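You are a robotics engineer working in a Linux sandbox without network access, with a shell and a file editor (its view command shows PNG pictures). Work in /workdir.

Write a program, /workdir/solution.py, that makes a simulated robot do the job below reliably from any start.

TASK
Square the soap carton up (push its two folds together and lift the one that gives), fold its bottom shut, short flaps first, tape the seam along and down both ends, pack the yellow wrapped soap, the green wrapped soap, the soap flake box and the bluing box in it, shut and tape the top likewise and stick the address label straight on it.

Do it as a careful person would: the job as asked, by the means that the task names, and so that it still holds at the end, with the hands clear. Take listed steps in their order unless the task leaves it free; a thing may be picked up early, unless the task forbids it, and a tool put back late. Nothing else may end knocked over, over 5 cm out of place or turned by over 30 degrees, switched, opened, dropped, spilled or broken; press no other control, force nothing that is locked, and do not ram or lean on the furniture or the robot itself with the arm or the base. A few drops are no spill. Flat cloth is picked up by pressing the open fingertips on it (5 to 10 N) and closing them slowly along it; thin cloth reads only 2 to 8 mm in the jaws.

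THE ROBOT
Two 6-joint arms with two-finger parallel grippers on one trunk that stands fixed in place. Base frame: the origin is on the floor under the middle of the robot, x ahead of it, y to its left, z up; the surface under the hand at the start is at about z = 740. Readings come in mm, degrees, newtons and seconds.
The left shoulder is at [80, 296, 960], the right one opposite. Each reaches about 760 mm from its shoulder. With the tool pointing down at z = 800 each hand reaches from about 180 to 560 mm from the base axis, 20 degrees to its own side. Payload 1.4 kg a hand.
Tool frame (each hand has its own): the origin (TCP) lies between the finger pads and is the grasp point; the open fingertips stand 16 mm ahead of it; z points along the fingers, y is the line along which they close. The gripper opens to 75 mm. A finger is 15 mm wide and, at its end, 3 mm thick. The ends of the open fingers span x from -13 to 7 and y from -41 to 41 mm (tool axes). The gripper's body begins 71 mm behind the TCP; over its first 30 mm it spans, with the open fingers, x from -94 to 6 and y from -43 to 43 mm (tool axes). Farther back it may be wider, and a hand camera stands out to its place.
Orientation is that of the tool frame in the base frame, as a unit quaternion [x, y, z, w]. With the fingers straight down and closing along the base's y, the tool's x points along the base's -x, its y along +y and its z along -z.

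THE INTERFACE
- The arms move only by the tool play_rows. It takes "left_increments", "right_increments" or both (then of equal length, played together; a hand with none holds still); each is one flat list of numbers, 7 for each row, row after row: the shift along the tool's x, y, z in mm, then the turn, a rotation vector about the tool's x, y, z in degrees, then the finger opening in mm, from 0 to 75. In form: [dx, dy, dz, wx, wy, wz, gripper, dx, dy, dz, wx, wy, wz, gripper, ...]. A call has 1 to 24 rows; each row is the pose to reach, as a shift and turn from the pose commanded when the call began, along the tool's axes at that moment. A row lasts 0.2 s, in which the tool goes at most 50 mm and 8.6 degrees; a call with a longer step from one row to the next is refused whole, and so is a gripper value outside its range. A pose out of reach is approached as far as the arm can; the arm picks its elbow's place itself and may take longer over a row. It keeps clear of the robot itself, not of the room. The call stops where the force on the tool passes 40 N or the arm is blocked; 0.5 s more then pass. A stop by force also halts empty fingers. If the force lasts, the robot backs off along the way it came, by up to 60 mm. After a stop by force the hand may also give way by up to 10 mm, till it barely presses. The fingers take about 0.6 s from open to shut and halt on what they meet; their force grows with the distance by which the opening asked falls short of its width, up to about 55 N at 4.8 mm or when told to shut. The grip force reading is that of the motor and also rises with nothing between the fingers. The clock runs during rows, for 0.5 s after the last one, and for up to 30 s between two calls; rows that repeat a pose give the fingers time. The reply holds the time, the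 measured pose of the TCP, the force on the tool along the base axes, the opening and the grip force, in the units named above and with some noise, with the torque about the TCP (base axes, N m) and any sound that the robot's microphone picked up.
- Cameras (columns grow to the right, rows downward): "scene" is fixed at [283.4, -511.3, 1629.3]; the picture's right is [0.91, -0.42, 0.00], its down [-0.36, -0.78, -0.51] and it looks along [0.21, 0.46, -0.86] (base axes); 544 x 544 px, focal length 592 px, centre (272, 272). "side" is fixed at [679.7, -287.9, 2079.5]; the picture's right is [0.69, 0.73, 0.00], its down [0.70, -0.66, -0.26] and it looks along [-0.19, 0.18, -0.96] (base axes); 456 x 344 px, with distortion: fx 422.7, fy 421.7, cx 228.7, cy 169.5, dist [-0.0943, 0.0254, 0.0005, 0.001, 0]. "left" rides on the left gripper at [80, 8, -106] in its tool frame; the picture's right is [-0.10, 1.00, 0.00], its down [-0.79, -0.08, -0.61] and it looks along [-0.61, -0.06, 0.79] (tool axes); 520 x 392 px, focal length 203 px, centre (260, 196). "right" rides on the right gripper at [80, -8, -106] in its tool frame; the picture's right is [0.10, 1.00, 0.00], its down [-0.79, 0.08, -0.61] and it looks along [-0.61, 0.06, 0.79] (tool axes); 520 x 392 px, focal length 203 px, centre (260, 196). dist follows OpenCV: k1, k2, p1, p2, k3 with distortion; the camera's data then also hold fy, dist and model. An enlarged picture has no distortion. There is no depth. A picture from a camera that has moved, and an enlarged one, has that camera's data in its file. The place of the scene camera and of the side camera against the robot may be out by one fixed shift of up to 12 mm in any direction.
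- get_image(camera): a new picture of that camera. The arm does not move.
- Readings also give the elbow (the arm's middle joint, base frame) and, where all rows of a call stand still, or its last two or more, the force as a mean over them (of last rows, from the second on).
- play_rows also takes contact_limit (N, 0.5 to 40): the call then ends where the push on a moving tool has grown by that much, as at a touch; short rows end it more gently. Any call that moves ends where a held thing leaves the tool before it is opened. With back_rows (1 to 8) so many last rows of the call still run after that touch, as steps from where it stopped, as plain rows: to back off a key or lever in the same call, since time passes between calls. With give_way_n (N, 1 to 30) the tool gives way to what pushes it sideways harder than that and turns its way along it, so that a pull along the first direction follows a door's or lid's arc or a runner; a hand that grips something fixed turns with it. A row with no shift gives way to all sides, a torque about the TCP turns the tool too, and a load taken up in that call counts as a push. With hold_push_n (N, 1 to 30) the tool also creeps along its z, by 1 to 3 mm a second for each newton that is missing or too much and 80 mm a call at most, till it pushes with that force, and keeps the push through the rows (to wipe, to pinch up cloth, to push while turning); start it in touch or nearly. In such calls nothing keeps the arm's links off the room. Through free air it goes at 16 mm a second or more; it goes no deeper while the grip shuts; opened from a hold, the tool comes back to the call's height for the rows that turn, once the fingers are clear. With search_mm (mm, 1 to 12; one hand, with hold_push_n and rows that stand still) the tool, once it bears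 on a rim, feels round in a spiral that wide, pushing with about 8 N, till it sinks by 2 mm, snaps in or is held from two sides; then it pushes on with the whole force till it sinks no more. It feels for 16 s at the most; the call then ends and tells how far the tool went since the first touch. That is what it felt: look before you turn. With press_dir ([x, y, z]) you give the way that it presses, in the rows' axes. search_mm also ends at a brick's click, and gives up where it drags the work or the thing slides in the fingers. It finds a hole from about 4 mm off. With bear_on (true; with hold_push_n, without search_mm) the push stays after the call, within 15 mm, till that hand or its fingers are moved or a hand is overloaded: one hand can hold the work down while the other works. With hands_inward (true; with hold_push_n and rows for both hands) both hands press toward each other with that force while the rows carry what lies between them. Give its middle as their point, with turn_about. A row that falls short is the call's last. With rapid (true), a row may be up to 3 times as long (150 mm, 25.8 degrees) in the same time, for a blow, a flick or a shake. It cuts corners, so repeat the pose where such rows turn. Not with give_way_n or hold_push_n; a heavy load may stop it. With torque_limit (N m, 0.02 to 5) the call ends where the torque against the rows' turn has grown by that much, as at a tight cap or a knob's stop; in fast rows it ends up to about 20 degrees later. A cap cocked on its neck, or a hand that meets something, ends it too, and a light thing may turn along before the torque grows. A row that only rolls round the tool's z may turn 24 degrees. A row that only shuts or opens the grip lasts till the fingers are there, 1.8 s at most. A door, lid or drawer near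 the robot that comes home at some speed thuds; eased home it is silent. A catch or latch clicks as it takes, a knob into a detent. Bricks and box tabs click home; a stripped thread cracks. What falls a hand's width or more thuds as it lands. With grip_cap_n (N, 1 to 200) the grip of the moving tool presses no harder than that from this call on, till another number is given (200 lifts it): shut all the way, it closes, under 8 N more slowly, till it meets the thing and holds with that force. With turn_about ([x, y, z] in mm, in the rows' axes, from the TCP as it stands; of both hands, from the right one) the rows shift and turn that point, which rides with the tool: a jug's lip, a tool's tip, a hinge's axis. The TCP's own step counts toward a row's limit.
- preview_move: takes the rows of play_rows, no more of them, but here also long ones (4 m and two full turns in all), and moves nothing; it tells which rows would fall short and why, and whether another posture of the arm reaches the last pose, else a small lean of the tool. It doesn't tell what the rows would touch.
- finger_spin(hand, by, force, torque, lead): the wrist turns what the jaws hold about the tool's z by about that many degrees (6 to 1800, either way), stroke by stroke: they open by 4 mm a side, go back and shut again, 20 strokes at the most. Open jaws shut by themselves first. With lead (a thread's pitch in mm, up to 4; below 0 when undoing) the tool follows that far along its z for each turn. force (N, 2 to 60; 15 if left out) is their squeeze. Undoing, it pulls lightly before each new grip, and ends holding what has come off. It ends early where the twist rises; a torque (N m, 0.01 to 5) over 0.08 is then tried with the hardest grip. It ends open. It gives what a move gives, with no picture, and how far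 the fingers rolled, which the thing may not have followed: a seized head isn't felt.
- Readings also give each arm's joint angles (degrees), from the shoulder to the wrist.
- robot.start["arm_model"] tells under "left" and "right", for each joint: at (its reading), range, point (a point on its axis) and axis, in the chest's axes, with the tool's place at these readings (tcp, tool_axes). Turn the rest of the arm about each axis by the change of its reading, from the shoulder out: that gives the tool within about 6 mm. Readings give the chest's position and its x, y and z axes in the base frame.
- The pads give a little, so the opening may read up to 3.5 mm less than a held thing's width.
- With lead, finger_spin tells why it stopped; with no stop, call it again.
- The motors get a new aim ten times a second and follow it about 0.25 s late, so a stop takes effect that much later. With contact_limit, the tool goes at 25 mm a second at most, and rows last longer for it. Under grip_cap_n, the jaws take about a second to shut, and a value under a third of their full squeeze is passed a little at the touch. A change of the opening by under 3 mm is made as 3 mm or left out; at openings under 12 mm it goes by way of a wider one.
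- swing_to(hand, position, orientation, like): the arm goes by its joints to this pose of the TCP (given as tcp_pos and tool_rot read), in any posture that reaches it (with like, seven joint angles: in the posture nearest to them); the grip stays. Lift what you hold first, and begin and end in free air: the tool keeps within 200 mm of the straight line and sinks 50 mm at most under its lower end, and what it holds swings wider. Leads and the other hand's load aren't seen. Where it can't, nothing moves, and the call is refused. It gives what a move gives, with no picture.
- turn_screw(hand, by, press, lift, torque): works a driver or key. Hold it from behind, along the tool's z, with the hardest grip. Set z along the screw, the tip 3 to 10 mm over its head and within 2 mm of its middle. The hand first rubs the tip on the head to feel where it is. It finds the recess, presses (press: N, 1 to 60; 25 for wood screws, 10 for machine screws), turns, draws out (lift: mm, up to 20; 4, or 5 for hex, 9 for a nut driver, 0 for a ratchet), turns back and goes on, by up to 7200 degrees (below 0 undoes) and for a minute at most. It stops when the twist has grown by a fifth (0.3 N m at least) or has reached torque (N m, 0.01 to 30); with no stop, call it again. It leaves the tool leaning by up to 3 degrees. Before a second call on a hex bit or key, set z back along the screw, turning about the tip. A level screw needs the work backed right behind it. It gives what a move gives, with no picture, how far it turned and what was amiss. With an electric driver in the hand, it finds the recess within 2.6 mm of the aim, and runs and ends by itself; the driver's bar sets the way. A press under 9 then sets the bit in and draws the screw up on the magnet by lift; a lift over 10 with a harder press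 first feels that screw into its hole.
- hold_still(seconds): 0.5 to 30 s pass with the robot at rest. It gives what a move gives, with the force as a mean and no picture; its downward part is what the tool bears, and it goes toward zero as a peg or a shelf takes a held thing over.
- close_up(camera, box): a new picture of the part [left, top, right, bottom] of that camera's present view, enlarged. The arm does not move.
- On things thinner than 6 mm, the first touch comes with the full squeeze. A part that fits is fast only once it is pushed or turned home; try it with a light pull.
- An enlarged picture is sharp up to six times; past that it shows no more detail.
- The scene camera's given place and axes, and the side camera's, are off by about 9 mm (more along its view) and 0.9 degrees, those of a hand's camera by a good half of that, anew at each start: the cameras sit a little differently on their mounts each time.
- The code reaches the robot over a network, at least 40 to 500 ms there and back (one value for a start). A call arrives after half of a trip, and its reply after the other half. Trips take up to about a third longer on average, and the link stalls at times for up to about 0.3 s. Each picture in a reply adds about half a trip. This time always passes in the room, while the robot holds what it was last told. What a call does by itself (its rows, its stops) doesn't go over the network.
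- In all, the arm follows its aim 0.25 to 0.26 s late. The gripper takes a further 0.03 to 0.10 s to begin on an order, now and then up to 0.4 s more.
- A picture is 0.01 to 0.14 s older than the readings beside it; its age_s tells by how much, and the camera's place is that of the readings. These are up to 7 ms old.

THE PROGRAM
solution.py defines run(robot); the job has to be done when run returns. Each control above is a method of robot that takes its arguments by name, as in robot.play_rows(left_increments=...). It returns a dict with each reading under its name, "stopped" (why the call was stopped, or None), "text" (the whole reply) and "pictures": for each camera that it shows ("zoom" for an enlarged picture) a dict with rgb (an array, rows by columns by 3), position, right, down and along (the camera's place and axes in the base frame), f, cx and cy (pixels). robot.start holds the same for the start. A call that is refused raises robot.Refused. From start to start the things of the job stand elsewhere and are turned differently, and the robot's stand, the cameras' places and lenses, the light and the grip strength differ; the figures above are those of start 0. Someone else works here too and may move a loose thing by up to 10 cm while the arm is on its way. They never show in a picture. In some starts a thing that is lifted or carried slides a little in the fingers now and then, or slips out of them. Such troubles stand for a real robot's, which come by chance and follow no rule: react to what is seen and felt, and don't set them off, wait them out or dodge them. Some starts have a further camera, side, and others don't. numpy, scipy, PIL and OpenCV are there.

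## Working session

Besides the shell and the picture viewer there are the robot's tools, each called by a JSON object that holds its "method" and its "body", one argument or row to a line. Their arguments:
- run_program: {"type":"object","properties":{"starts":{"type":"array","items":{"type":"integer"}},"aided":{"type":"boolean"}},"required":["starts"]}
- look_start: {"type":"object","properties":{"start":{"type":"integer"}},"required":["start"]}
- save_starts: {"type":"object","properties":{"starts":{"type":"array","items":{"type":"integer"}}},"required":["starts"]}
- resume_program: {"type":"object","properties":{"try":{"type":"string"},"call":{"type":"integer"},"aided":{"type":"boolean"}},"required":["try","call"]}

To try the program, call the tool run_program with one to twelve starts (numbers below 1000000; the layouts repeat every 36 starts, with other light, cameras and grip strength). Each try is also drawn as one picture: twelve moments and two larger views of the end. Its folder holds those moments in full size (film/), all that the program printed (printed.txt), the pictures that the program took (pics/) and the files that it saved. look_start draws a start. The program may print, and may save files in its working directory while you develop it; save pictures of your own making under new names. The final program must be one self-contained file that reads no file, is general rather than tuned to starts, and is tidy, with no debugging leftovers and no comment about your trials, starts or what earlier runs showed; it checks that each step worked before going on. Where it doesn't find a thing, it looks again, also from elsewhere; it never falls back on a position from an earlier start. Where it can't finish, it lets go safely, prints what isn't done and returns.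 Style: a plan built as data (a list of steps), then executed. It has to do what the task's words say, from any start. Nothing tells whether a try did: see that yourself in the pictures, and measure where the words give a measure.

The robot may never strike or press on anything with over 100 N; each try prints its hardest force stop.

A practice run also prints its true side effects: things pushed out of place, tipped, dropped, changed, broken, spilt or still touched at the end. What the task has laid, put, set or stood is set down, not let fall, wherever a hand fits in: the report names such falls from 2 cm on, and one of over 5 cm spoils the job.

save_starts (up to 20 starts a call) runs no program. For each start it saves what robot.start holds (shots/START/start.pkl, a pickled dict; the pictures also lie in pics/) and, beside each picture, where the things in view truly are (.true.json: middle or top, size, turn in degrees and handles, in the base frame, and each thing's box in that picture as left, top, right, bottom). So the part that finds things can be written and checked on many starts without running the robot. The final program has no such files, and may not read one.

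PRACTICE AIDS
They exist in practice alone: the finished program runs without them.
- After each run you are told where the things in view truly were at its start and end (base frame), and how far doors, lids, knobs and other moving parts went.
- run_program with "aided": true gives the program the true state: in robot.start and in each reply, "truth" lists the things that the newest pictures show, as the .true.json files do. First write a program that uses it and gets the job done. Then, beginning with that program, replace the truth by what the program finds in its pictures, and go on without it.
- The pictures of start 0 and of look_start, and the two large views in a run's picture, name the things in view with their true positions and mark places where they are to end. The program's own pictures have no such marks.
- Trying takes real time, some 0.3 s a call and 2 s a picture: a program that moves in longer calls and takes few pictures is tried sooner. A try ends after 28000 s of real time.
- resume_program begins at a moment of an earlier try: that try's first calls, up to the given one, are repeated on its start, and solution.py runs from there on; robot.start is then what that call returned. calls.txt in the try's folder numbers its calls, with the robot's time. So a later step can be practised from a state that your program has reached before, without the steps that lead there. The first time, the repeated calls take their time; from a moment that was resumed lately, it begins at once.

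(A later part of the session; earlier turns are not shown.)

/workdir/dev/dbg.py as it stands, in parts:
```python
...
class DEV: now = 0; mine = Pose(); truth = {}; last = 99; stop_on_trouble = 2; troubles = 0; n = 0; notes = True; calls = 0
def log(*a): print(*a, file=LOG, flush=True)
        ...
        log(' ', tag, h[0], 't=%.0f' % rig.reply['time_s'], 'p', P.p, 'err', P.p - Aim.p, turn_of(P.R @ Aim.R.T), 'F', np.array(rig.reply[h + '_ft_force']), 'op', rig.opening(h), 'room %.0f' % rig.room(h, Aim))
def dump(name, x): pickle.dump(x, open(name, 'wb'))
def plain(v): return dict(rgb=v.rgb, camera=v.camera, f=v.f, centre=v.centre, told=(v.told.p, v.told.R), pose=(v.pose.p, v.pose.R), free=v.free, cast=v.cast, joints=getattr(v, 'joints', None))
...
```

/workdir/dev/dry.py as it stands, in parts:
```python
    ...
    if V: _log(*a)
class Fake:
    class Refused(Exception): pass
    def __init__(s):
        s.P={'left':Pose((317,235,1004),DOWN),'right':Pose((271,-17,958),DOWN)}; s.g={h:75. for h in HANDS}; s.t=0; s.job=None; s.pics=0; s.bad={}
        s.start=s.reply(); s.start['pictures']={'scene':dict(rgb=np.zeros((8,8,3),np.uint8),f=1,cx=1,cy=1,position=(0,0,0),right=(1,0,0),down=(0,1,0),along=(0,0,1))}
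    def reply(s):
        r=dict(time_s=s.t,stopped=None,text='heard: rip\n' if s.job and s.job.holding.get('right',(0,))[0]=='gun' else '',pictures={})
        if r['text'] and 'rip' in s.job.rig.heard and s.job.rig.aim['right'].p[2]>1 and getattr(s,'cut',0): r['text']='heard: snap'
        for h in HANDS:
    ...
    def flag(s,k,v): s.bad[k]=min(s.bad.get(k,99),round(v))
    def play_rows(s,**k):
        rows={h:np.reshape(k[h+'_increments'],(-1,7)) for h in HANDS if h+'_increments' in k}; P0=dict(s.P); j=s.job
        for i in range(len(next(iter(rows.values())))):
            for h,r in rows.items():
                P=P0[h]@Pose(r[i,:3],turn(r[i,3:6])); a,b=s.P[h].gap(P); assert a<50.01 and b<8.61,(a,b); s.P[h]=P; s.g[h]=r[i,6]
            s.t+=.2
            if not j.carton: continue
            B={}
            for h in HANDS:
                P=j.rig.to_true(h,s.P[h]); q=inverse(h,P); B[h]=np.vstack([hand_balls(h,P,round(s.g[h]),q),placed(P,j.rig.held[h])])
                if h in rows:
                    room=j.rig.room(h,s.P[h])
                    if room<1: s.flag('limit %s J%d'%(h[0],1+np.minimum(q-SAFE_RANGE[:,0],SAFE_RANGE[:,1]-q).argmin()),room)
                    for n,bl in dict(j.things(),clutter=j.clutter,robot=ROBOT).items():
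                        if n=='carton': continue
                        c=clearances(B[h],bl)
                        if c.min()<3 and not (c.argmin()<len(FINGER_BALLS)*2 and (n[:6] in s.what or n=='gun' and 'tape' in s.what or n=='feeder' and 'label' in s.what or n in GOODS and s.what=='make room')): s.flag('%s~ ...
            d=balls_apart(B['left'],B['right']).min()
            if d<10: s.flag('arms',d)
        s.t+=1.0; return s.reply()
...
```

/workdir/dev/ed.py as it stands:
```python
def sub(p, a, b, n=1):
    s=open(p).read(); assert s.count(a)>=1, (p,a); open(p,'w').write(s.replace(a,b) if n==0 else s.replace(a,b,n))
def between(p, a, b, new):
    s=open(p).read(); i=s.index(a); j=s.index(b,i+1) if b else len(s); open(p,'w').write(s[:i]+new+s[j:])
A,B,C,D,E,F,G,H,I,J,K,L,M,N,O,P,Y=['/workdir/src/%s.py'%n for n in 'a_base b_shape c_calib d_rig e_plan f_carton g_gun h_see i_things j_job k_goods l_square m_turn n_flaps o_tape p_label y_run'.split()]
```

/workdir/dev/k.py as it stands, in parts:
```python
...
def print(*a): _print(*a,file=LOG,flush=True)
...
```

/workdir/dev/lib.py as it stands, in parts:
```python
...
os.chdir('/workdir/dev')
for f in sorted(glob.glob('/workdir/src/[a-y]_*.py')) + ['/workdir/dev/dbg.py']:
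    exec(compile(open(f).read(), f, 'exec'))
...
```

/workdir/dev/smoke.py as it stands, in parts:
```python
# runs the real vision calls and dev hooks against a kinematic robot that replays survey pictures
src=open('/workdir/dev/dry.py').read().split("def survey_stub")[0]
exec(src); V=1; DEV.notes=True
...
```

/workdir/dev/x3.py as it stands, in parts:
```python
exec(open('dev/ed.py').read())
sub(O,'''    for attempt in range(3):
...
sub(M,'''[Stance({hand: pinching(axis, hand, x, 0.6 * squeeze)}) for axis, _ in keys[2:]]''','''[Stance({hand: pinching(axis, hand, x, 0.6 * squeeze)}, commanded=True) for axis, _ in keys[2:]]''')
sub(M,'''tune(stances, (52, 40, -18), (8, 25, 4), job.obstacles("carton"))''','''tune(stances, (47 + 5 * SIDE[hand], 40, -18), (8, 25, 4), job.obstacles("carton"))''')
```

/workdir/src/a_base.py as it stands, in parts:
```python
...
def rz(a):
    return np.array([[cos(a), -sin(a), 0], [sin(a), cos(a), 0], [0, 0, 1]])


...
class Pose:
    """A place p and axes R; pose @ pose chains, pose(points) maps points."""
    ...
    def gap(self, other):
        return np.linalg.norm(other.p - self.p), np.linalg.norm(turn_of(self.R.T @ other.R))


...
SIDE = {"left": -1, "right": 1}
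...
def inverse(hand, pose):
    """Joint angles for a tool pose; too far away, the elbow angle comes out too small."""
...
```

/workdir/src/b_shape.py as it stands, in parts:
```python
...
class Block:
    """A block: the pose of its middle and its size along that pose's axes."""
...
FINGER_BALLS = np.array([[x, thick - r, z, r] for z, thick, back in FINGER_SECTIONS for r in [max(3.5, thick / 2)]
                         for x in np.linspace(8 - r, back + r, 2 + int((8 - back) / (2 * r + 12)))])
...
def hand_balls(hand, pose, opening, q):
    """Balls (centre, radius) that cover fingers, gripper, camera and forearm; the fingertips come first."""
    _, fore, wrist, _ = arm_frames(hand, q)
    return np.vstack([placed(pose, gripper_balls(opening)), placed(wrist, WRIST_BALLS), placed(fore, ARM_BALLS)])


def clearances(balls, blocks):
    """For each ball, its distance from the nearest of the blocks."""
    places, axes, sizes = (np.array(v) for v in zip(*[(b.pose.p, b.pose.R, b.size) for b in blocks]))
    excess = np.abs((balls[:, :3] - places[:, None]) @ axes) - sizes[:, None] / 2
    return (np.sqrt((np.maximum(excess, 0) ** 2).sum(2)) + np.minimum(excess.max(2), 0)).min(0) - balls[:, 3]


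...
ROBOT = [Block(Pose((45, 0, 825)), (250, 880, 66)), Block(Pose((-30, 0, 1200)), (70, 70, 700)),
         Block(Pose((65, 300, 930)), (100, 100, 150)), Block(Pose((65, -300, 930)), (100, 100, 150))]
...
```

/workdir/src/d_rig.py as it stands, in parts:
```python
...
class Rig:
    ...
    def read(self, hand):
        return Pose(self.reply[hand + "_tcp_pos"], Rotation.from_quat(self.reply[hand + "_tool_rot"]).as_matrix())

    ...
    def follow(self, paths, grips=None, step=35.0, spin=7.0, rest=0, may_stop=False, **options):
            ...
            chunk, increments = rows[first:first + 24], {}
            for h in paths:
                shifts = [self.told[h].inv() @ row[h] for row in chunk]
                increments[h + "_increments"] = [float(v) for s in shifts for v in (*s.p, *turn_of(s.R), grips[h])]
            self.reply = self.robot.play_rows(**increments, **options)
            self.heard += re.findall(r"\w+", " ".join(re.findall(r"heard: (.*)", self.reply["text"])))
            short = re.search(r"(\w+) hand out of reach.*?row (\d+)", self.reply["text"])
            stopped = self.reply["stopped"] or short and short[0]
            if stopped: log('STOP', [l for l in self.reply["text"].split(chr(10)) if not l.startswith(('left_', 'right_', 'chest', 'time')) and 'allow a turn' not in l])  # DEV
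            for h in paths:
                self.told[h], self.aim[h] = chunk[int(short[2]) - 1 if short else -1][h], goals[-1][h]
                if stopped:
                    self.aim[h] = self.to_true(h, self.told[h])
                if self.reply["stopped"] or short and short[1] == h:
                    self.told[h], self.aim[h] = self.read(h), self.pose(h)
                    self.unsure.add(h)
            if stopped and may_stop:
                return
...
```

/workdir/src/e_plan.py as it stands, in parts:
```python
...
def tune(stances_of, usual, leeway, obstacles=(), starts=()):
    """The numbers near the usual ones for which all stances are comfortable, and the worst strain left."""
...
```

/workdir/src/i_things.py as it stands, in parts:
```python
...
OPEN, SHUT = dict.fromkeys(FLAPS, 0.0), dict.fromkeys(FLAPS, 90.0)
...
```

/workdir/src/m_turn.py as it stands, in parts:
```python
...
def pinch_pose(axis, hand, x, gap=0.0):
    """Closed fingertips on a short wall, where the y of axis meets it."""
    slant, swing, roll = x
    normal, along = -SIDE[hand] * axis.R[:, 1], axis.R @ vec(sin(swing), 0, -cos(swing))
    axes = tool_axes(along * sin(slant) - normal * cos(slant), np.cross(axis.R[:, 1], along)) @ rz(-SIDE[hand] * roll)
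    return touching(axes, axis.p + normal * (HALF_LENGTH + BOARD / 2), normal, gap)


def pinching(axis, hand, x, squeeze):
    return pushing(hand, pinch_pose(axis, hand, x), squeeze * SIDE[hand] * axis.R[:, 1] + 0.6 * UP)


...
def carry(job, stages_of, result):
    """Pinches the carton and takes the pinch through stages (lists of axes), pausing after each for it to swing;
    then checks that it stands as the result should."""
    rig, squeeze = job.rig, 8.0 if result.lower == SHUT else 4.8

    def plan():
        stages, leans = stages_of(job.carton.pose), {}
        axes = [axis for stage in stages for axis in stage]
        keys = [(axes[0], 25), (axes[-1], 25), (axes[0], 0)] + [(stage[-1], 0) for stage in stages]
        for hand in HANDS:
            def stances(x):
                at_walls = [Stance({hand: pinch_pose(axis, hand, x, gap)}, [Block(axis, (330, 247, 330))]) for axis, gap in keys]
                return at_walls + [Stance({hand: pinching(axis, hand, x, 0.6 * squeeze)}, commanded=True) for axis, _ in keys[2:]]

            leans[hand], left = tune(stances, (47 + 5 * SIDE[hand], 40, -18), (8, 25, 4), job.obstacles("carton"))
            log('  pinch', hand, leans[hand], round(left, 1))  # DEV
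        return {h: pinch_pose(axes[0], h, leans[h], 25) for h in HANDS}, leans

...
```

```bash
cd /workdir && export OMP_NUM_THREADS=1 OPENBLAS_NUM_THREADS=1; python3 - <<'E'
exec(open('dev/ed.py').read())
sub('dev/dry.py',"s.flag('%s~%s'%(h[0],n[:7]),c.min())","s.flag('%s~%s'%(h[0],n[:7])+('(%d)@%s'%(c.argmin()-2*len(FINGER_BALLS),where()) if V else ''),c.min())")
sub('dev/dry.py',"class Fake:","def where(): return '/'.join('%s:%d'%(f.name,f.lineno) for f in traceback.extract_stack() if f.filename[-14:-3].count('_') and f.filename.startswith('/workdir/src') and 'd_rig' not in f.filename)[-34:]\nclass Fake:")
E
(V=1 N=10 python3 dev/dry.py 4 19 | grep "layout\|^   [a-zA-Z]*.*{\|TROUB" > dev/o1.txt &  V=1 N=10 python3 dev/dry.py 30 0| grep "layout\|^   [a-z]*.*{\|TROUB" > dev/o2.txt; wait); cat dev/o1.txt dev/o2.txt; ls dev/jobs; cat dev/cache.py
```

```text
layout 4 sim 51 s, 4 pics, cpu 9
   TROUBLE make room: no free place for the bluing box ['make_room', 'shift_good']
layout 19 sim 39 s, 2 pics, cpu 11
   TROUBLE make room: no way to take hold of the soap flake box ['make_room', 'shift_good', 'pick']
layout 30 sim 422 s, 57 pics, cpu 30
   square the carton up: {'r~gun(-1)@square_up:164': 0, 'r~gun(-1)@square_up:167': -2}
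   turn it bottom up: {'limit r J4': 0}
   fold the bottom's short flaps: {'limit r J4': 0}
   tape the bottom: {'limit l J3': 0}
   turn it upright: {'l~robot(16)@right:121/carry:61/pinch_evenly:30': -34}
layout 0 sim 392 s, 59 pics, cpu 22
   make room: {'l~feeder(33)@ke_room:98/shift_good:168/pick:102': 1}
   turn it bottom up: {'l~robot(16)@nd_up:100/carry:61/pinch_evenly:30': -5, 'limit r J4': 0}
   fold the bottom's short flaps: {'limit r J4': 0}
   tape the bottom: {'limit l J3': 0, 'limit l J4': 0}
   turn it upright: {'l~robot(16)@right:121/carry:61/pinch_evenly:30': -10}
0.pkl
1.pkl
15.pkl
19.pkl
2.pkl
23.pkl
29.pkl
3.pkl
30.pkl
31.pkl
32.pkl
4.pkl
# builds dev/jobs/<layout>.pkl from the newest survey of each start
import sys
exec(open('/workdir/dev/lib.py').read())
os.makedirs('dev/jobs',exist_ok=True)
for f in sorted(glob.glob('runs/*/survey.pkl')):
    s=int(f.split('_start')[1].split('/')[0]); out='dev/jobs/%d.pkl'%(s%36)
    if os.path.exists(out) or int(f[5:8])<57: continue
    V=[unplain(v) for v in pickle.load(open(f,'rb'))['views']]
    W=level_grid(np.arange(330,640,10.),np.arange(-450,250,10.),TABLE)
    for cam in CAMERAS:
        c=np.median(np.vstack([chroma(v.sample(v.rgb,W))[v.sees(W)] for v in V if v.camera==cam]),0)-WOOD
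        for v in V:
            if v.camera==cam: v.cast=c
    job=Job.__new__(Job); job.holding={}
    table=job.table=Table(V); job.goods={n:find_good(V,table,n)[0] for n in GOODS}; job.feeder=find_label(V,table)[0]; job.gun=job.gun_home=find_gun(V,table)[0]
    job.carton=Carton(find_flat(V,table)[0],2.0); job.clutter=table.clutter(V,[b for bs in job.things().values() for b in bs])
    pdump(out,job.__dict__); print(s,table.near,table.left,job.carton.front().p,job.gun.p,heading(job.gun.R[:,0]),flush=True)
```

```bash
cd /workdir && export OMP_NUM_THREADS=1 OPENBLAS_NUM_THREADS=1; cat > dev/x2.py <<'E'
exec(open('/workdir/dev/lib.py').read())
for tag,axis in (('start',Pose((409,-175,740),rz(33))@Pose((-19,0,101))),('start2',Pose((400,-150,740),rz(42))@Pose((-19,0,101))),('back',Pose((409,-175,740),rz(35))@Pose((-55,0,160))),('end',Pose((409,-175,740),rz(35))@Pose((19,0,87))),('lying',Pose((385.5,-212.9,740),rz(36.8))@Pose((-36,0,83)))):
  print(tag)
  for x in ((52,37,-18),(42,37,-18),(42,20,-18),(42,0,-18),(34,20,-18),(42,20,-35),(42,20,-60),(42,20,-90),(42,20,0),(42,20,20),(42,50,-18),(42,70,-18)):
    p=pinch_pose(axis,'left',x); c=pinching(axis,'left',x,8); q=inverse('left',c); q0=inverse('left',p)
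    B=hand_balls('left',c,0,q); B0=hand_balls('left',p,0,q0); d=clearances(B,ROBOT); n=len(FINGER_BALLS)*2
    print('  ',x,'lag %.0f'%p.gap(c)[0],q.round(),'robot %.0f(%d) real %.0f'%(d.min(),d.argmin()-n,clearances(B0,ROBOT).min()),'wall %.0f'%clearances(B0[n:],[Block(axis,(330,247,330))]).min())
E
python3 dev/x2.py
```

```text
start
   (52, 37, -18) lag 64 [ 62.  20. 126. -20. 121.  89.] robot 59(16) real 14 wall 23
   (42, 37, -18) lag 60 [ 60.  20. 135. -40. 115.  82.] robot 44(16) real 3 wall 37
   (42, 20, -18) lag 62 [ 54.  19. 134. -35. 100.  92.] robot 80(16) real 42 wall 37
   (42, 0, -18) lag 58 [ 46.  21. 133. -33.  83. 102.] robot 115(16) real 83 wall 37
   (34, 20, -18) lag 55 [ 52.  23. 140. -51.  97.  90.] robot 62(16) real 29 wall 48
   (42, 20, -35) lag 60 [ 54.  20. 137. -38. 100. 109.] robot 103(11) real 64 wall 42
   (42, 20, -60) lag 56 [ 56.  22. 140. -43. 102. 135.] robot 82(27) real 62 wall 36
   (42, 20, -90) lag 52 [ 60.  25. 141. -45. 104. 167.] robot 59(27) real 40 wall 28
   (42, 20, 0) lag 64 [ 54.  19. 131. -32. 101.  75.] robot 56(16) real 19 wall 34
   (42, 20, 20) lag 66 [ 56.  19. 129. -30. 102.  55.] robot 32(16) real -2 wall 18
   (42, 50, -18) lag 55 [ 64.  23. 136. -47. 125.  72.] robot 11(16) real -24 wall 37
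   (42, 70, -18) lag 44 [ 70.  32. 137. -66. 138.  51.] robot -18(16) real -19 wall 37
start2
   (52, 37, -18) lag 59 [ 67.  19. 125. -10. 131. 103.] robot 57(16) real 14 wall 23
   (42, 37, -18) lag 56 [ 66.  18. 137. -33. 128.  94.] robot 44(16) real 3 wall 37
   (42, 20, -18) lag 61 [ 60.  16. 139. -33. 113. 103.] robot 81(16) real 40 wall 37
   (42, 0, -18) lag 61 [ 52.  17. 141. -37.  95. 112.] robot 95(11) real 61 wall 37
   (34, 20, -18) lag 55 [ 59.  19. 145. -51. 111.  99.] robot 64(16) real 28 wall 48
   (42, 20, -35) lag 58 [ 60.  17. 141. -36. 114. 120.] robot 77(11) real 46 wall 42
   (42, 20, -60) lag 54 [ 63.  20. 143. -39. 115. 146.] robot 60(13) real 36 wall 36
   (42, 20, -90) lag 48 [ 67.  23. 143. -40. 118. 179.] robot 29(2) real 15 wall 28
   (42, 20, 0) lag 63 [ 60.  15. 135. -30. 114.  85.] robot 56(16) real 19 wall 34
   (42, 20, 20) lag 64 [ 61.  16. 132. -27. 114.  66.] robot 30(16) real -2 wall 18
   (42, 50, -18) lag 49 [ 70.  21. 135. -35. 139.  85.] robot 11(16) real -27 wall 37
   (42, 70, -18) lag 37 [ 76.  30. 134. -50. 152.  64.] robot -36(16) real -30 wall 37
back
   (52, 37, -18) lag 57 [ 69.  14. 117.   1. 128.  97.] robot 81(16) real 73 wall 23
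   (42, 37, -18) lag 54 [ 67.  11. 129. -20. 123.  89.] robot 101(16) real 62 wall 37
   (42, 20, -18) lag 58 [ 61.   9. 129. -18. 109.  99.] robot 120(11) real 83 wall 37
   (42, 0, -18) lag 56 [ 54.  10. 130. -19.  91. 109.] robot 128(11) real 92 wall 37
   (34, 20, -18) lag 52 [ 60.  10. 137. -33. 106.  95.] robot 108(11) real 75 wall 48
   (42, 20, -35) lag 56 [ 62.   9. 132. -21. 109. 116.] robot 114(11) real 78 wall 42
   (42, 20, -60) lag 52 [ 64.  11. 135. -24. 110. 142.] robot 88(2) real 62 wall 36
   (42, 20, -90) lag 47 [ 68.  13. 136. -25. 113. 174.] robot 53(2) real 27 wall 28
   (42, 20, 0) lag 59 [ 62.  10. 126. -15. 109.  81.] robot 113(16) real 78 wall 34
   (42, 20, 20) lag 60 [ 63.  11. 122. -13. 110.  62.] robot 87(16) real 57 wall 18
   (42, 50, -18) lag 48 [ 72.  14. 129. -25. 134.  80.] robot 69(16) real 32 wall 37
   (42, 70, -18) lag 37 [ 77.  21. 131. -42. 147.  58.] robot 14(16) real -15 wall 37
end
   (52, 37, -18) lag 66 [ 57.  22. 127. -25. 118.  86.] robot 60(16) real 20 wall 23
   (42, 37, -18) lag 61 [ 55.  23. 136. -45. 112.  80.] robot 43(16) real 10 wall 37
   (42, 20, -18) lag 62 [ 49.  22. 134. -39.  98.  90.] robot 79(16) real 43 wall 37
   (42, 0, -18) lag 57 [ 42.  25. 132. -35.  80. 100.] robot 116(16) real 86 wall 37
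   (34, 20, -18) lag 55 [ 47.  27. 140. -55.  94.  88.] robot 62(16) real 31 wall 48
   (42, 20, -35) lag 60 [ 49.  24. 137. -42.  98. 107.] robot 102(16) real 66 wall 42
   (42, 20, -60) lag 57 [ 50.  26. 140. -47.  99. 133.] robot 88(25) real 69 wall 36
   (42, 20, -90) lag 53 [ 54.  29. 141. -50. 102. 164.] robot 64(27) real 45 wall 28
   (42, 20, 0) lag 65 [ 49.  22. 132. -36.  98.  73.] robot 57(16) real 21 wall 34
   (42, 20, 20) lag 67 [ 51.  21. 129. -33. 100.  54.] robot 40(16) real 9 wall 18
   (42, 50, -18) lag 56 [ 59.  26. 137. -52. 122.  70.] robot 18(16) real 5 wall 37
   (42, 70, -18) lag 46 [ 65.  35. 137. -71. 135.  50.] robot 12(16) real 9 wall 37
lying
   (52, 37, -18) lag 61 [ 72.  29. 114.  -9. 131. 103.] robot 40(16) real -4 wall 23
   (42, 37, -18) lag 57 [ 71.  28. 126. -32. 128.  94.] robot 28(16) real -15 wall 37
   (42, 20, -18) lag 63 [ 66.  26. 128. -32. 114. 103.] robot 61(11) real 22 wall 37
   (42, 0, -18) lag 63 [ 59.  27. 130. -36.  96. 114.] robot 74(11) real 44 wall 37
   (34, 20, -18) lag 57 [ 65.  29. 134. -49. 112. 100.] robot 48(16) real 10 wall 48
   (42, 20, -35) lag 60 [ 66.  27. 130. -35. 114. 121.] robot 54(11) real 28 wall 42
   (42, 20, -60) lag 55 [ 69.  30. 132. -38. 116. 147.] robot 40(13) real 15 wall 36
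   (42, 20, -90) lag 49 [ 72.  33. 131. -38. 118. 179.] robot 14(2) real -5 wall 28
   (42, 20, 0) lag 65 [ 66.  26. 125. -29. 114.  86.] robot 40(16) real 1 wall 34
   (42, 20, 20) lag 66 [ 67.  26. 121. -26. 115.  66.] robot 14(16) real -20 wall 18
   (42, 50, -18) lag 50 [ 75.  32. 124. -34. 139.  85.] robot -5(16) real -45 wall 37
   (42, 70, -18) lag 39 [ 80.  39. 123. -49. 151.  63.] robot -44(16) real -35 wall 37
```

```bash
cd /workdir && python3 - <<'E'
exec(open('dev/ed.py').read())
sub(M,'tune(stances, (47 + 5 * SIDE[hand], 40, -18)','tune(stances, (52, 40, -18)')
sub(M,'8.0 if result.lower == SHUT else 4.8','6.4 if result.lower == SHUT else 4.8')
sub(M,'pinching(axis, hand, x, 0.6 * squeeze)','pinching(axis, hand, x, 0.8 * squeeze)')
sub(D,'''                if stopped:
                    self.aim[h] = self.to_true''','''                dev_lag(self, h)  # DEV
                if stopped:
                    self.aim[h] = self.to_true''')
sub('dev/dbg.py','def dump(','''def dev_lag(rig, h):
    lag = rig.told[h].gap(rig.read(h))[0]
    if lag > 53: log('   LAG', h[0], '%.0f' % lag, 'F %.1f' % np.linalg.norm(rig.reply[h + '_ft_force']), [f.name for f in traceback.extract_stack() if f.name not in ('follow', 'go', 'both', 'dev_lag')][-1])
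def dump(''')
E
echo "DEV.last = 0" > dev/opt0.py; ./mk dev/opt0.py; cat src/k_goods.py
```

```text
22:15:26

# ---------------------------------------------------------------- moving and packing the goods

EASY, FEASIBLE, LIFT = 6.0, 13.0, 62.0
SLOTS, FLOOR = dict(zip(GOODS, (34, -34, 34, -34))), 1.5 * BOARD - LONG_HINGE


def good_grasp(size, along, pitch=0.0):
    return Pose((along, 0, 23 - size[2] / 2), ry(pitch) @ rx(180))


def tipped(good, lean):
    """The pose of one of the goods as it is tipped onto a long edge."""
    return (good.pose @ Pose(R=rx(lean))).shifted(good.size[1] / 2 * abs(sin(lean)) * UP)


def grasp_stances(hand, good, grasp, lean=0.0):
    """At one of the goods and just clear of it."""
    core, pose = Block(good.pose, good.size - (0, 20, 0)), tipped(good, lean) @ grasp
    return [Stance({hand: p}, [core], {hand: round(good.size[1] + 22)}) for p in (pose, pose.backed(80), pose.shifted(LIFT * UP))]


def slot_of(job, name):
    """Where it is to lie in the carton: two side by side and two on these, clear of the left flap's swing."""
    size, box = job.goods[name].size, job.carton.pose
    place = vec(SLOTS[name], -22, FLOOR + size[2] / 2)
    for below in [good for other, good in job.packed.items() if SLOTS[other] == SLOTS[name]]:
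        place[2] += below.size[2]
    return Block(box @ Pose(place, rz(90)), size)


def over_flaps(good):
    """How far above its place it clears the open flaps."""
    return TABLE + 2 * LONG_HINGE + FLAP + 20 - (good.pose.p[2] - good.size[2] / 2)


def slot_stances(job, name, grasp, lean):
    slot = slot_of(job, name)
    walls, pose = carton_blocks(job.carton.pose, job.carton.upper, solid=False), tipped(slot, lean) @ grasp
    return [Stance({"right": pose.shifted(share * over_flaps(slot) * UP)}, walls, {"right": round(slot.size[1] + 8)})
            for share in (0, 0.3, 1)]


class PickPlan:
    """How a hand takes one of the goods: which way round, where, and leaning how far there and in the carton."""

    def __init__(self, job, name, hand, to_pack=False):
        plans = []
        for good in (Block(job.goods[name].pose @ Pose(R=rz(a)), job.goods[name].size) for a in (0, 180)):
            def stances(x):
                grasp = good_grasp(good.size, *x[:2])
                for stance in grasp_stances(hand, good, grasp, x[2]):
                    stance.others = job.carton.blocks()
                    yield stance
                if to_pack:
                    yield from slot_stances(job, name, grasp, x[3])

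            usual = (8 + 4 * to_pack, 4 * to_pack, 0, -SLOTS[name] / 5)
            x, left = tune(stances, usual, (6, 14, 4, 5), job.obstacles(name, "carton"))
            plans.append((left + np.abs(x[1:3]) @ (0.04, 0.25), good, x))
        self.strain, self.good, x = min(plans, key=lambda plan: plan[0])
        self.grasp, self.lean, self.packing_lean = good_grasp(self.good.size, *x[:2]), *x[2:]
        log('   plan', name[:6], hand, x, round(self.strain, 1))  # DEV


def search_good(job, name):
    return search(job, functools.partial(find_good, name=name, others=job.other_goods(name)), name)


def search_carton(job, name):
    """The block of one of the goods if it lies in the open carton."""
    box, slot = job.carton.pose, slot_of(job, name)
    job.travel({"right": (slot.pose @ good_grasp(slot.size, 12, 4)).shifted(over_flaps(slot) * UP)}, {"right": 60}, rest=1)
    levels = [box @ Pose((0, -10, FLOOR + height), rz(90)) for height in (0, 38)[:1 + bool(job.packed)]]
    good, match = fit_good(job.rig.look_at(box.p, 320), name, levels, 72, job.other_goods(name), job.carton.blocks())
    log('   in carton', name, match, good and box.inv()(good.pose.p))  # DEV
    return good if match > THING_MATCH else None


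def pick(job, name, hand, to_pack=False):
    rig, colour = job.rig, GOODS[name][0]
    for _ in range(4):
        plan = PickPlan(job, name, hand, to_pack)
        good, grasp = plan.good, plan.grasp
        if plan.strain > FEASIBLE + 5:
            raise Trouble(f"no way to take hold of the {name}")
        job.travel({hand: (tipped(good, plan.lean) @ grasp).backed(80)}, {hand: round(good.size[1] + 22)}, rest=2)
        pose = see_close(job, good_model(colour, good.size), good.pose, 110, hand)
        job.goods[name] = Block(pose, good.size) if pose else search_good(job, name)
        if pose and np.dot(pose.gap(good.pose), (1, 1)) < 18:
            break
    else:
        raise Trouble(f"the {name} does not stay in place")
    pose = tipped(job.goods[name], plan.lean)
    close_in(rig, hand, pose @ grasp, 40)
    rig.set_grip(hand, 0, rest=6, grip_cap_n=25)
    if rig.opening(hand) < 20:
        raise Trouble(f"the fingers missed the {name}")
    length, width, height = good.size
    balls = np.array([(x, 0, 0, max(width, height) / 2 + 2) for x in np.linspace(-1, 1, 4) * (length / 2 - 16)])
    job.take_up(hand, name, Pose(pose.inv()(rig.pose(hand).p) * (1, 0, 1), grasp.R), balls)
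    rig.go(hand, rig.aim[hand].shifted(LIFT * UP), step=18)
    if not -6 < rig.opening(hand) - width < 5:
        raise Trouble(f"the {name} sits askew in the fingers")
    return plan


def close_in(rig, hand, pose, distance):
    """Brings the fingers exactly to a pose, along their own direction from this far back."""
    rig.go(hand, pose.backed(distance), step=25, rest=1)
    rig.settle(hand, pose.backed(distance))
    lag = rig.aim[hand].p - rig.pose(hand).p
    rig.go(hand, pose.shifted(lag * (1, 1, 0)), step=14, rest=1)
    rig.settle(hand, pose, tries=2)


def put(job, hand, place, height, wide, lean=0.0):
    """Sets down what the hand holds, from this high above its place, and withdraws the same way."""
    rig, (name, grasp) = job.rig, job.holding[hand]
    pose, near = tipped(place, lean) @ grasp, min(height, 48)
    job.travel({hand: pose.shifted(height * UP)}, step=36, rest=1)
    rig.go(hand, pose.shifted(near * UP), step=25, rest=1)
    rig.settle(hand, pose.shifted(near * UP), tries=2)
    lag = rig.aim[hand].p - rig.pose(hand).p
    rig.go(hand, pose.shifted(lag * (1, 1, 0) - 2 * UP), step=12, rest=2)
    st(rig, 'put')  # DEV
    if rig.pose(hand).p[2] > pose.p[2] + 34:
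        rig.go(hand, pose.shifted(height * UP), step=25)
        raise Trouble(f"something is in the way of the {name}")
    rig.set_grip(hand, min(round(rig.opening(hand) + wide), 75), rest=3, grip_cap_n=200, may_stop=True)
    job.let_be(hand, place)
    rig.go(hand, rig.aim[hand].shifted(50 * UP), step=15)
    rig.go(hand, pose.shifted(max(height, 75) * UP), step=30, rest=1)


def hand_over_spot(job):
    return vec(max(job.table.near + 62, 310), job.work.p[1] + 255, TABLE)


def free_spot(job, name, grasp, for_right, margin=28):
    """The free place on the table nearest to the hand-over spot where the left hand can set the good down:
    one from which the right hand can pack it, or else one outside the working zone. None if there is none."""
    size, obstacles = job.goods[name].size, job.obstacles(name)
    grid = job.table.grid(TABLE + size[2] / 2, 30, 15.0).reshape(-1, 3)
    grid = grid[np.argsort(np.linalg.norm(grid - hand_over_spot(job), axis=1))[:150 if for_right else 1500]]
    zone = [] if for_right else job.zone if margin > 20 else job.zone[:-1]
    blocks = obstacles + [Block(b.pose, b.size + 30 - 2 * margin) for b in zone]
    grid = grid[clearances(np.column_stack([grid, np.full(len(grid), size[1] / 2)]), blocks) > margin]
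    best = (EASY if for_right else FEASIBLE), None
    for place in grid[:400]:
        for yaw in range(0, 360, 20):
            good = Block(Pose(place, rz(yaw)), size)
            if job.rig.room("left", good.pose @ grasp) < 3:
                continue
            if clearances(good.dots(), blocks).min() < margin or not job.table.holds(good.corners(), 12).all():
                continue
            strained = worst(grasp_stances("left", good, grasp), obstacles)
            if for_right and strained < best[0]:
                turned = [Block(good.pose @ Pose(R=rz(a)), size) for a in (0, 180)]
                strained = max(strained, min(worst(grasp_stances("right", g, good_grasp(size, 12, 6)), obstacles) for g in turned))
            best = min(best, (strained, good), key=lambda option: option[0])
        if best[0] < 2:
            break
    return best[1] or (free_spot(job, name, grasp, for_right, 15) if margin > 20 else None)


def shift_good(job, name, for_right):
    pick(job, name, "left")
    spot = free_spot(job, name, job.holding["left"][1], for_right)
    if not spot:
        raise Trouble(f"no free place for the {name}")
    put(job, "left", spot, LIFT, 22)


def hand_over(job, name):
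    """The left hand brings it within the right hand's reach, and first clears a place for that if need be."""
    others = sorted(set(job.goods) - {name}, key=lambda other: -math.dist(job.goods[other].pose.p, hand_over_spot(job)))
    while others and not free_spot(job, name, PickPlan(job, name, "left").grasp, True):
        shift_good(job, others.pop(), False)
    shift_good(job, name, True)


def in_carton(job, name):
    return (np.abs(job.carton.pose.inv()(job.goods[name].pose.p)[:2]) < (HALF_WIDTH, HALF_LENGTH)).all()


def lies_packed(job, name):
    """Whether it lies in the carton already: about in its place, or where the hand cannot mend that."""
    good, slot = job.goods[name].pose, slot_of(job, name).pose
    in_place = math.dist(good.p, slot.p) < 16 and abs(good.R[:, 0] @ slot.R[:, 0]) > cos(12)
    return in_carton(job, name) and (in_place or PickPlan(job, name, "right", True).strain > FEASIBLE + 5)


def pack(job, name):
    """The right hand lays it in the carton."""
    if not lies_packed(job, name):
        if not in_carton(job, name) and PickPlan(job, name, "right", True).strain > EASY + 2:
            hand_over(job, name)
        see_carton(job)
        lean = pick(job, name, "right", True).packing_lean
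        slot = slot_of(job, name)
        put(job, "right", slot, over_flaps(slot), 9, lean)
        if not see_close(job, good_model(GOODS[name][0], slot.size), slot.pose, 110, "right"):
            job.lost[name] = "right"
            raise Trouble(f"the {name} is not to be seen in its place")
    job.packed[name] = job.goods.pop(name)
```

{"method": "run_program", "body": {
  "starts": [41,42,43,44,45,46,47,48,49,50,52,53],
  "aided": true
}}

```text
start 41: the program ran to its end; ended at 54 s after 20 calls; force stops 0; side effects: none; picture: runs/069_start41/film.png
truly, at the start (base frame, mm): soap carton middle [398.0, -97.0, 742.0], turned -80.0 degrees; wrapped soap middle [404.0, 139.0, 759.0], turned 104.0 degrees; soap carton inside top [354.0, -105.0, 828.0], turned -80.0 degrees; wrapped soap middle [416.0, 257.0, 759.0], turned 43.0 degrees; soap flake box middle [559.0, 122.0, 759.0], turned -104.0 degrees; bluing box middle [561.0, 279.0, 756.0], turned -131.0 degrees; address label middle [655.0, 236.0, 815.0], turned -86.0 degrees; soap carton left bottom flap middle [303.0, -78.0, 749.0], turned to 0.0 degrees (shut 90.0, open 0.0); soap carton front bottom flap middle [305.0, -113.0, 742.0], turned to 0.0 degrees (shut 90.0, open 0.0); soap carton left wall middle [392.0, -62.0, 749.0], turned to 2.0 degrees (shut 90.0, open 0.0); soap carton left top flap middle [481.0, -47.0, 749.0], turned to 0.0 degrees (shut 90.0, open 0.0); soap carton front top flap middle [490.0, -81.0, 742.0], turned to 0.0 degrees (shut 90.0, open 0.0); soap carton back bottom flap middle [334.0, -280.0, 752.0], turned to 0.0 degrees (shut 90.0, open 0.0); soap carton back wall middle [427.0, -265.0, 752.0], turned to 178.0 degrees (shut 90.0, open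 0.0); soap carton right bottom flap middle [344.0, -314.0, 745.0], turned to -0.0 degrees (shut 90.0, open 0.0); soap carton right wall middle [433.0, -299.0, 745.0], turned to 2.0 degrees (shut 90.0, open 0.0)
truly, at the end (base frame, mm): wrapped soap middle [404.0, 139.0, 759.0], turned 104.0 degrees; soap carton inside top [354.0, -105.0, 828.0], turned -80.0 degrees; wrapped soap middle [416.0, 257.0, 759.0], turned 43.0 degrees; soap flake box middle [559.0, 122.0, 759.0], turned -104.0 degrees; bluing box middle [561.0, 279.0, 756.0], turned -131.0 degrees; address label middle [655.0, 236.0, 815.0], turned -86.0 degrees; soap carton left wall middle [392.0, -62.0, 749.0], turned to 2.0 degrees (shut 90.0, open 0.0); soap carton left bottom flap middle [303.0, -78.0, 749.0], turned to 0.0 degrees (shut 90.0, open 0.0); soap carton front bottom flap middle [305.0, -113.0, 742.0], turned to 0.0 degrees (shut 90.0, open 0.0); soap carton left top flap middle [481.0, -47.0, 749.0], turned to 0.0 degrees (shut 90.0, open 0.0); soap carton front top flap middle [490.0, -81.0, 742.0], turned to 0.0 degrees (shut 90.0, open 0.0); soap carton back wall middle [427.0, -265.0, 752.0], turned to 178.0 degrees (shut 90.0, open 0.0); soap carton back bottom flap middle [334.0, -280.0, 752.0], turned to 0.0 degrees (shut 90.0, open 0.0); soap carton back top flap middle [519.0, -249.0, 752.0], turned to 0.0 degrees (shut 90.0, open 0.0); soap carton right wall middle [433.0, -299.0, 745.0], turned to 2.0 degrees (shut 90.0, open 0.0); soap carton right bottom flap middle [344.0, -314.0, 745.0], turned to -0.0 degrees (shut 90.0, open 0.0)
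truly, parts that move: soap carton left bottom flap turns from 90 (shut) to 0 (open) degrees: 0 at the start, 0 to 0 on the way, 0 at the end; soap carton front bottom flap turns from 90 (shut) to 0 (open) degrees: 0 at the start, 0 to 0 on the way, 0 at the end; soap carton left wall turns from 90 (shut) to 0 (open) degrees: 2 at the start, 2 to 2 on the way, 2 at the end; soap carton left top flap turns from 90 (shut) to 0 (open) degrees: 0 at the start, 0 to 0 on the way, 0 at the end; soap carton front top flap turns from 90 (shut) to 0 (open) degrees: 0 at the start, 0 to 0 on the way, 0 at the end; soap carton back bottom flap turns from 90 (shut) to 0 (open) degrees: 0 at the start, 0 to 0 on the way, 0 at the end; soap carton back wall turns from 90 (shut) to 0 (open) degrees: 178 at the start, 178 to 178 on the way, 178 at the end; soap carton right bottom flap turns from 90 (shut) to 0 (open) degrees: -0 at the start, -0 to -0 on the way, -0 at the end
The carton is packed, taped and labelled.

start 42: the program ran to its end; ended at 58 s after 20 calls; force stops 0; side effects: none; picture: runs/069_start42/film.png
truly, at the start (base frame, mm): soap carton middle [493.0, -252.0, 742.0], turned -102.0 degrees; wrapped soap middle [338.0, -44.0, 759.0], turned 151.0 degrees; soap carton inside top [449.0, -243.0, 828.0], turned -102.0 degrees; wrapped soap middle [338.0, 106.0, 759.0], turned 179.0 degrees; soap flake box middle [475.0, -60.0, 759.0], turned 0.0 degrees; bluing box middle [508.0, 17.0, 756.0], turned 97.0 degrees; address label middle [595.0, -5.0, 815.0], turned -90.0 degrees; soap carton left bottom flap middle [412.0, -199.0, 749.0], turned to 0.0 degrees (shut 90.0, open 0.0); soap carton front bottom flap middle [401.0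, -233.0, 742.0], turned to 0.0 degrees (shut 90.0, open 0.0); soap carton left wall middle [500.0, -217.0, 749.0], turned to 2.0 degrees (shut 90.0, open 0.0); soap carton back bottom flap middle [367.0, -399.0, 752.0], turned to 0.0 degrees (shut 90.0, open 0.0); soap carton back wall middle [459.0, -418.0, 752.0], turned to 178.0 degrees (shut 90.0, open 0.0); soap carton left top flap middle [588.0, -235.0, 749.0], turned to 0.0 degrees (shut 90.0, open 0.0); soap carton front top flap middle [585.0, -270.0, 742.0], turned to 0.0 degrees (shut 90.0, open 0.0); soap carton back top flap middle [551.0, -437.0, 752.0], turned to 0.0 degrees (shut 90.0, open 0.0); label feeder middle [621.0, -5.0, 777.0], turned -90.0 degrees
truly, at the end (base frame, mm): soap carton middle [493.0, -252.0, 742.0], turned -102.0 degrees; wrapped soap middle [338.0, -44.0, 759.0], turned 151.0 degrees; soap carton inside top [449.0, -243.0, 828.0], turned -102.0 degrees; wrapped soap middle [338.0, 106.0, 759.0], turned 179.0 degrees; soap flake box middle [475.0, -60.0, 759.0], turned 0.0 degrees; bluing box middle [508.0, 17.0, 756.0], turned 97.0 degrees; address label middle [595.0, -5.0, 815.0], turned -90.0 degrees; soap carton left bottom flap middle [412.0, -199.0, 749.0], turned to 0.0 degrees (shut 90.0, open 0.0); soap carton front bottom flap middle [401.0, -233.0, 742.0], turned to 0.0 degrees (shut 90.0, open 0.0); soap carton left wall middle [500.0, -217.0, 749.0], turned to 2.0 degrees (shut 90.0, open 0.0); label feeder middle [621.0, -5.0, 777.0], turned -90.0 degrees; soap carton left top flap middle [588.0, -235.0, 749.0], turned to 0.0 degrees (shut 90.0, open 0.0); soap carton front top flap middle [585.0, -270.0, 742.0], turned to 0.0 degrees (shut 90.0, open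 0.0); soap carton back bottom flap middle [367.0, -399.0, 752.0], turned to 0.0 degrees (shut 90.0, open 0.0); soap carton back wall middle [459.0, -418.0, 752.0], turned to 178.0 degrees (shut 90.0, open 0.0)
truly, parts that move: soap carton left bottom flap turns from 90 (shut) to 0 (open) degrees: 0 at the start, 0 to 0 on the way, 0 at the end; soap carton front bottom flap turns from 90 (shut) to 0 (open) degrees: 0 at the start, 0 to 0 on the way, 0 at the end; soap carton left wall turns from 90 (shut) to 0 (open) degrees: 2 at the start, 2 to 2 on the way, 2 at the end; soap carton back bottom flap turns from 90 (shut) to 0 (open) degrees: 0 at the start, 0 to 0 on the way, 0 at the end; soap carton back wall turns from 90 (shut) to 0 (open) degrees: 178 at the start, 178 to 178 on the way, 178 at the end; soap carton left top flap turns from 90 (shut) to 0 (open) degrees: 0 at the start, 0 to 0 on the way, 0 at the end; soap carton front top flap turns from 90 (shut) to 0 (open) degrees: 0 at the start, 0 to 0 on the way, 0 at the end; soap carton back top flap turns from 90 (shut) to 0 (open) degrees: 0 at the start, 0 to 0 on the way, 0 at the end
The carton is packed, taped and labelled.

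start 43: the program ran to its end; ended at 55 s after 20 calls; force stops 0; side effects: none; picture: runs/069_start43/film.png
truly, at the start (base frame, mm): soap carton middle [367.0, -94.0, 742.0], turned -91.0 degrees; wrapped soap middle [325.0, 135.0, 759.0], turned 41.0 degrees; soap carton inside top [323.0, -94.0, 828.0], turned -91.0 degrees; wrapped soap middle [497.0, 246.0, 759.0], turned -30.0 degrees; soap flake box middle [499.0, 103.0, 759.0], turned 35.0 degrees; bluing box middle [317.0, 284.0, 756.0], turned -174.0 degrees; address label middle [635.0, 187.0, 815.0], turned -94.0 degrees; soap carton left bottom flap middle [278.0, -58.0, 749.0], turned to 0.0 degrees (shut 90.0, open 0.0); soap carton front bottom flap middle [273.0, -93.0, 742.0], turned to 0.0 degrees (shut 90.0, open 0.0); soap carton left wall middle [368.0, -59.0, 749.0], turned to 2.0 degrees (shut 90.0, open 0.0); soap carton left top flap middle [457.0, -60.0, 749.0], turned to 0.0 degrees (shut 90.0, open 0.0); soap carton back bottom flap middle [271.0, -263.0, 752.0], turned to 0.0 degrees (shut 90.0, open 0.0); soap carton front top flap middle [461.0, -95.0, 742.0], turned to 0.0 degrees (shut 90.0, open 0.0); soap carton back wall middle [365.0, -264.0, 752.0], turned to 178.0 degrees (shut 90.0, open 0.0); soap carton right bottom flap middle [275.0, -298.0, 745.0], turned to -0.0 degrees (shut 90.0, open 0.0); soap carton right wall middle [365.0, -299.0, 745.0], turned to 2.0 degrees (shut 90.0, open 0.0)
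truly, at the end (base frame, mm): wrapped soap middle [325.0, 135.0, 759.0], turned 41.0 degrees; soap carton inside top [323.0, -94.0, 828.0], turned -91.0 degrees; wrapped soap middle [497.0, 246.0, 759.0], turned -30.0 degrees; soap flake box middle [499.0, 103.0, 759.0], turned 35.0 degrees; bluing box middle [317.0, 284.0, 756.0], turned -174.0 degrees; address label middle [635.0, 187.0, 815.0], turned -94.0 degrees; soap carton left wall middle [368.0, -59.0, 749.0], turned to 2.0 degrees (shut 90.0, open 0.0); soap carton left bottom flap middle [278.0, -58.0, 749.0], turned to 0.0 degrees (shut 90.0, open 0.0); soap carton left top flap middle [457.0, -60.0, 749.0], turned to 0.0 degrees (shut 90.0, open 0.0); soap carton front bottom flap middle [273.0, -93.0, 742.0], turned to 0.0 degrees (shut 90.0, open 0.0); soap carton front top flap middle [461.0, -95.0, 742.0], turned to 0.0 degrees (shut 90.0, open 0.0); soap carton back wall middle [365.0, -264.0, 752.0], turned to 178.0 degrees (shut 90.0, open 0.0); soap carton back bottom flap middle [271.0, -263.0, 752.0], turned to 0.0 degrees (shut 90.0, open 0.0); soap carton back top flap middle [459.0, -265.0, 752.0], turned to 0.0 degrees (shut 90.0, open 0.0); soap carton right wall middle [365.0, -299.0, 745.0], turned to 2.0 degrees (shut 90.0, open 0.0); soap carton right bottom flap middle [275.0, -298.0, 745.0], turned to -0.0 degrees (shut 90.0, open 0.0)
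truly, parts that move: soap carton left bottom flap turns from 90 (shut) to 0 (open) degrees: 0 at the start, 0 to 0 on the way, 0 at the end; soap carton front bottom flap turns from 90 (shut) to 0 (open) degrees: 0 at the start, 0 to 0 on the way, 0 at the end; soap carton left wall turns from 90 (shut) to 0 (open) degrees: 2 at the start, 2 to 2 on the way, 2 at the end; soap carton left top flap turns from 90 (shut) to 0 (open) degrees: 0 at the start, 0 to 0 on the way, 0 at the end; soap carton back bottom flap turns from 90 (shut) to 0 (open) degrees: 0 at the start, 0 to 0 on the way, 0 at the end; soap carton front top flap turns from 90 (shut) to 0 (open) degrees: 0 at the start, 0 to 0 on the way, 0 at the end; soap carton back wall turns from 90 (shut) to 0 (open) degrees: 178 at the start, 178 to 178 on the way, 178 at the end; soap carton right bottom flap turns from 90 (shut) to 0 (open) degrees: -0 at the start, -0 to -0 on the way, -0 at the end
The carton is packed, taped and labelled.

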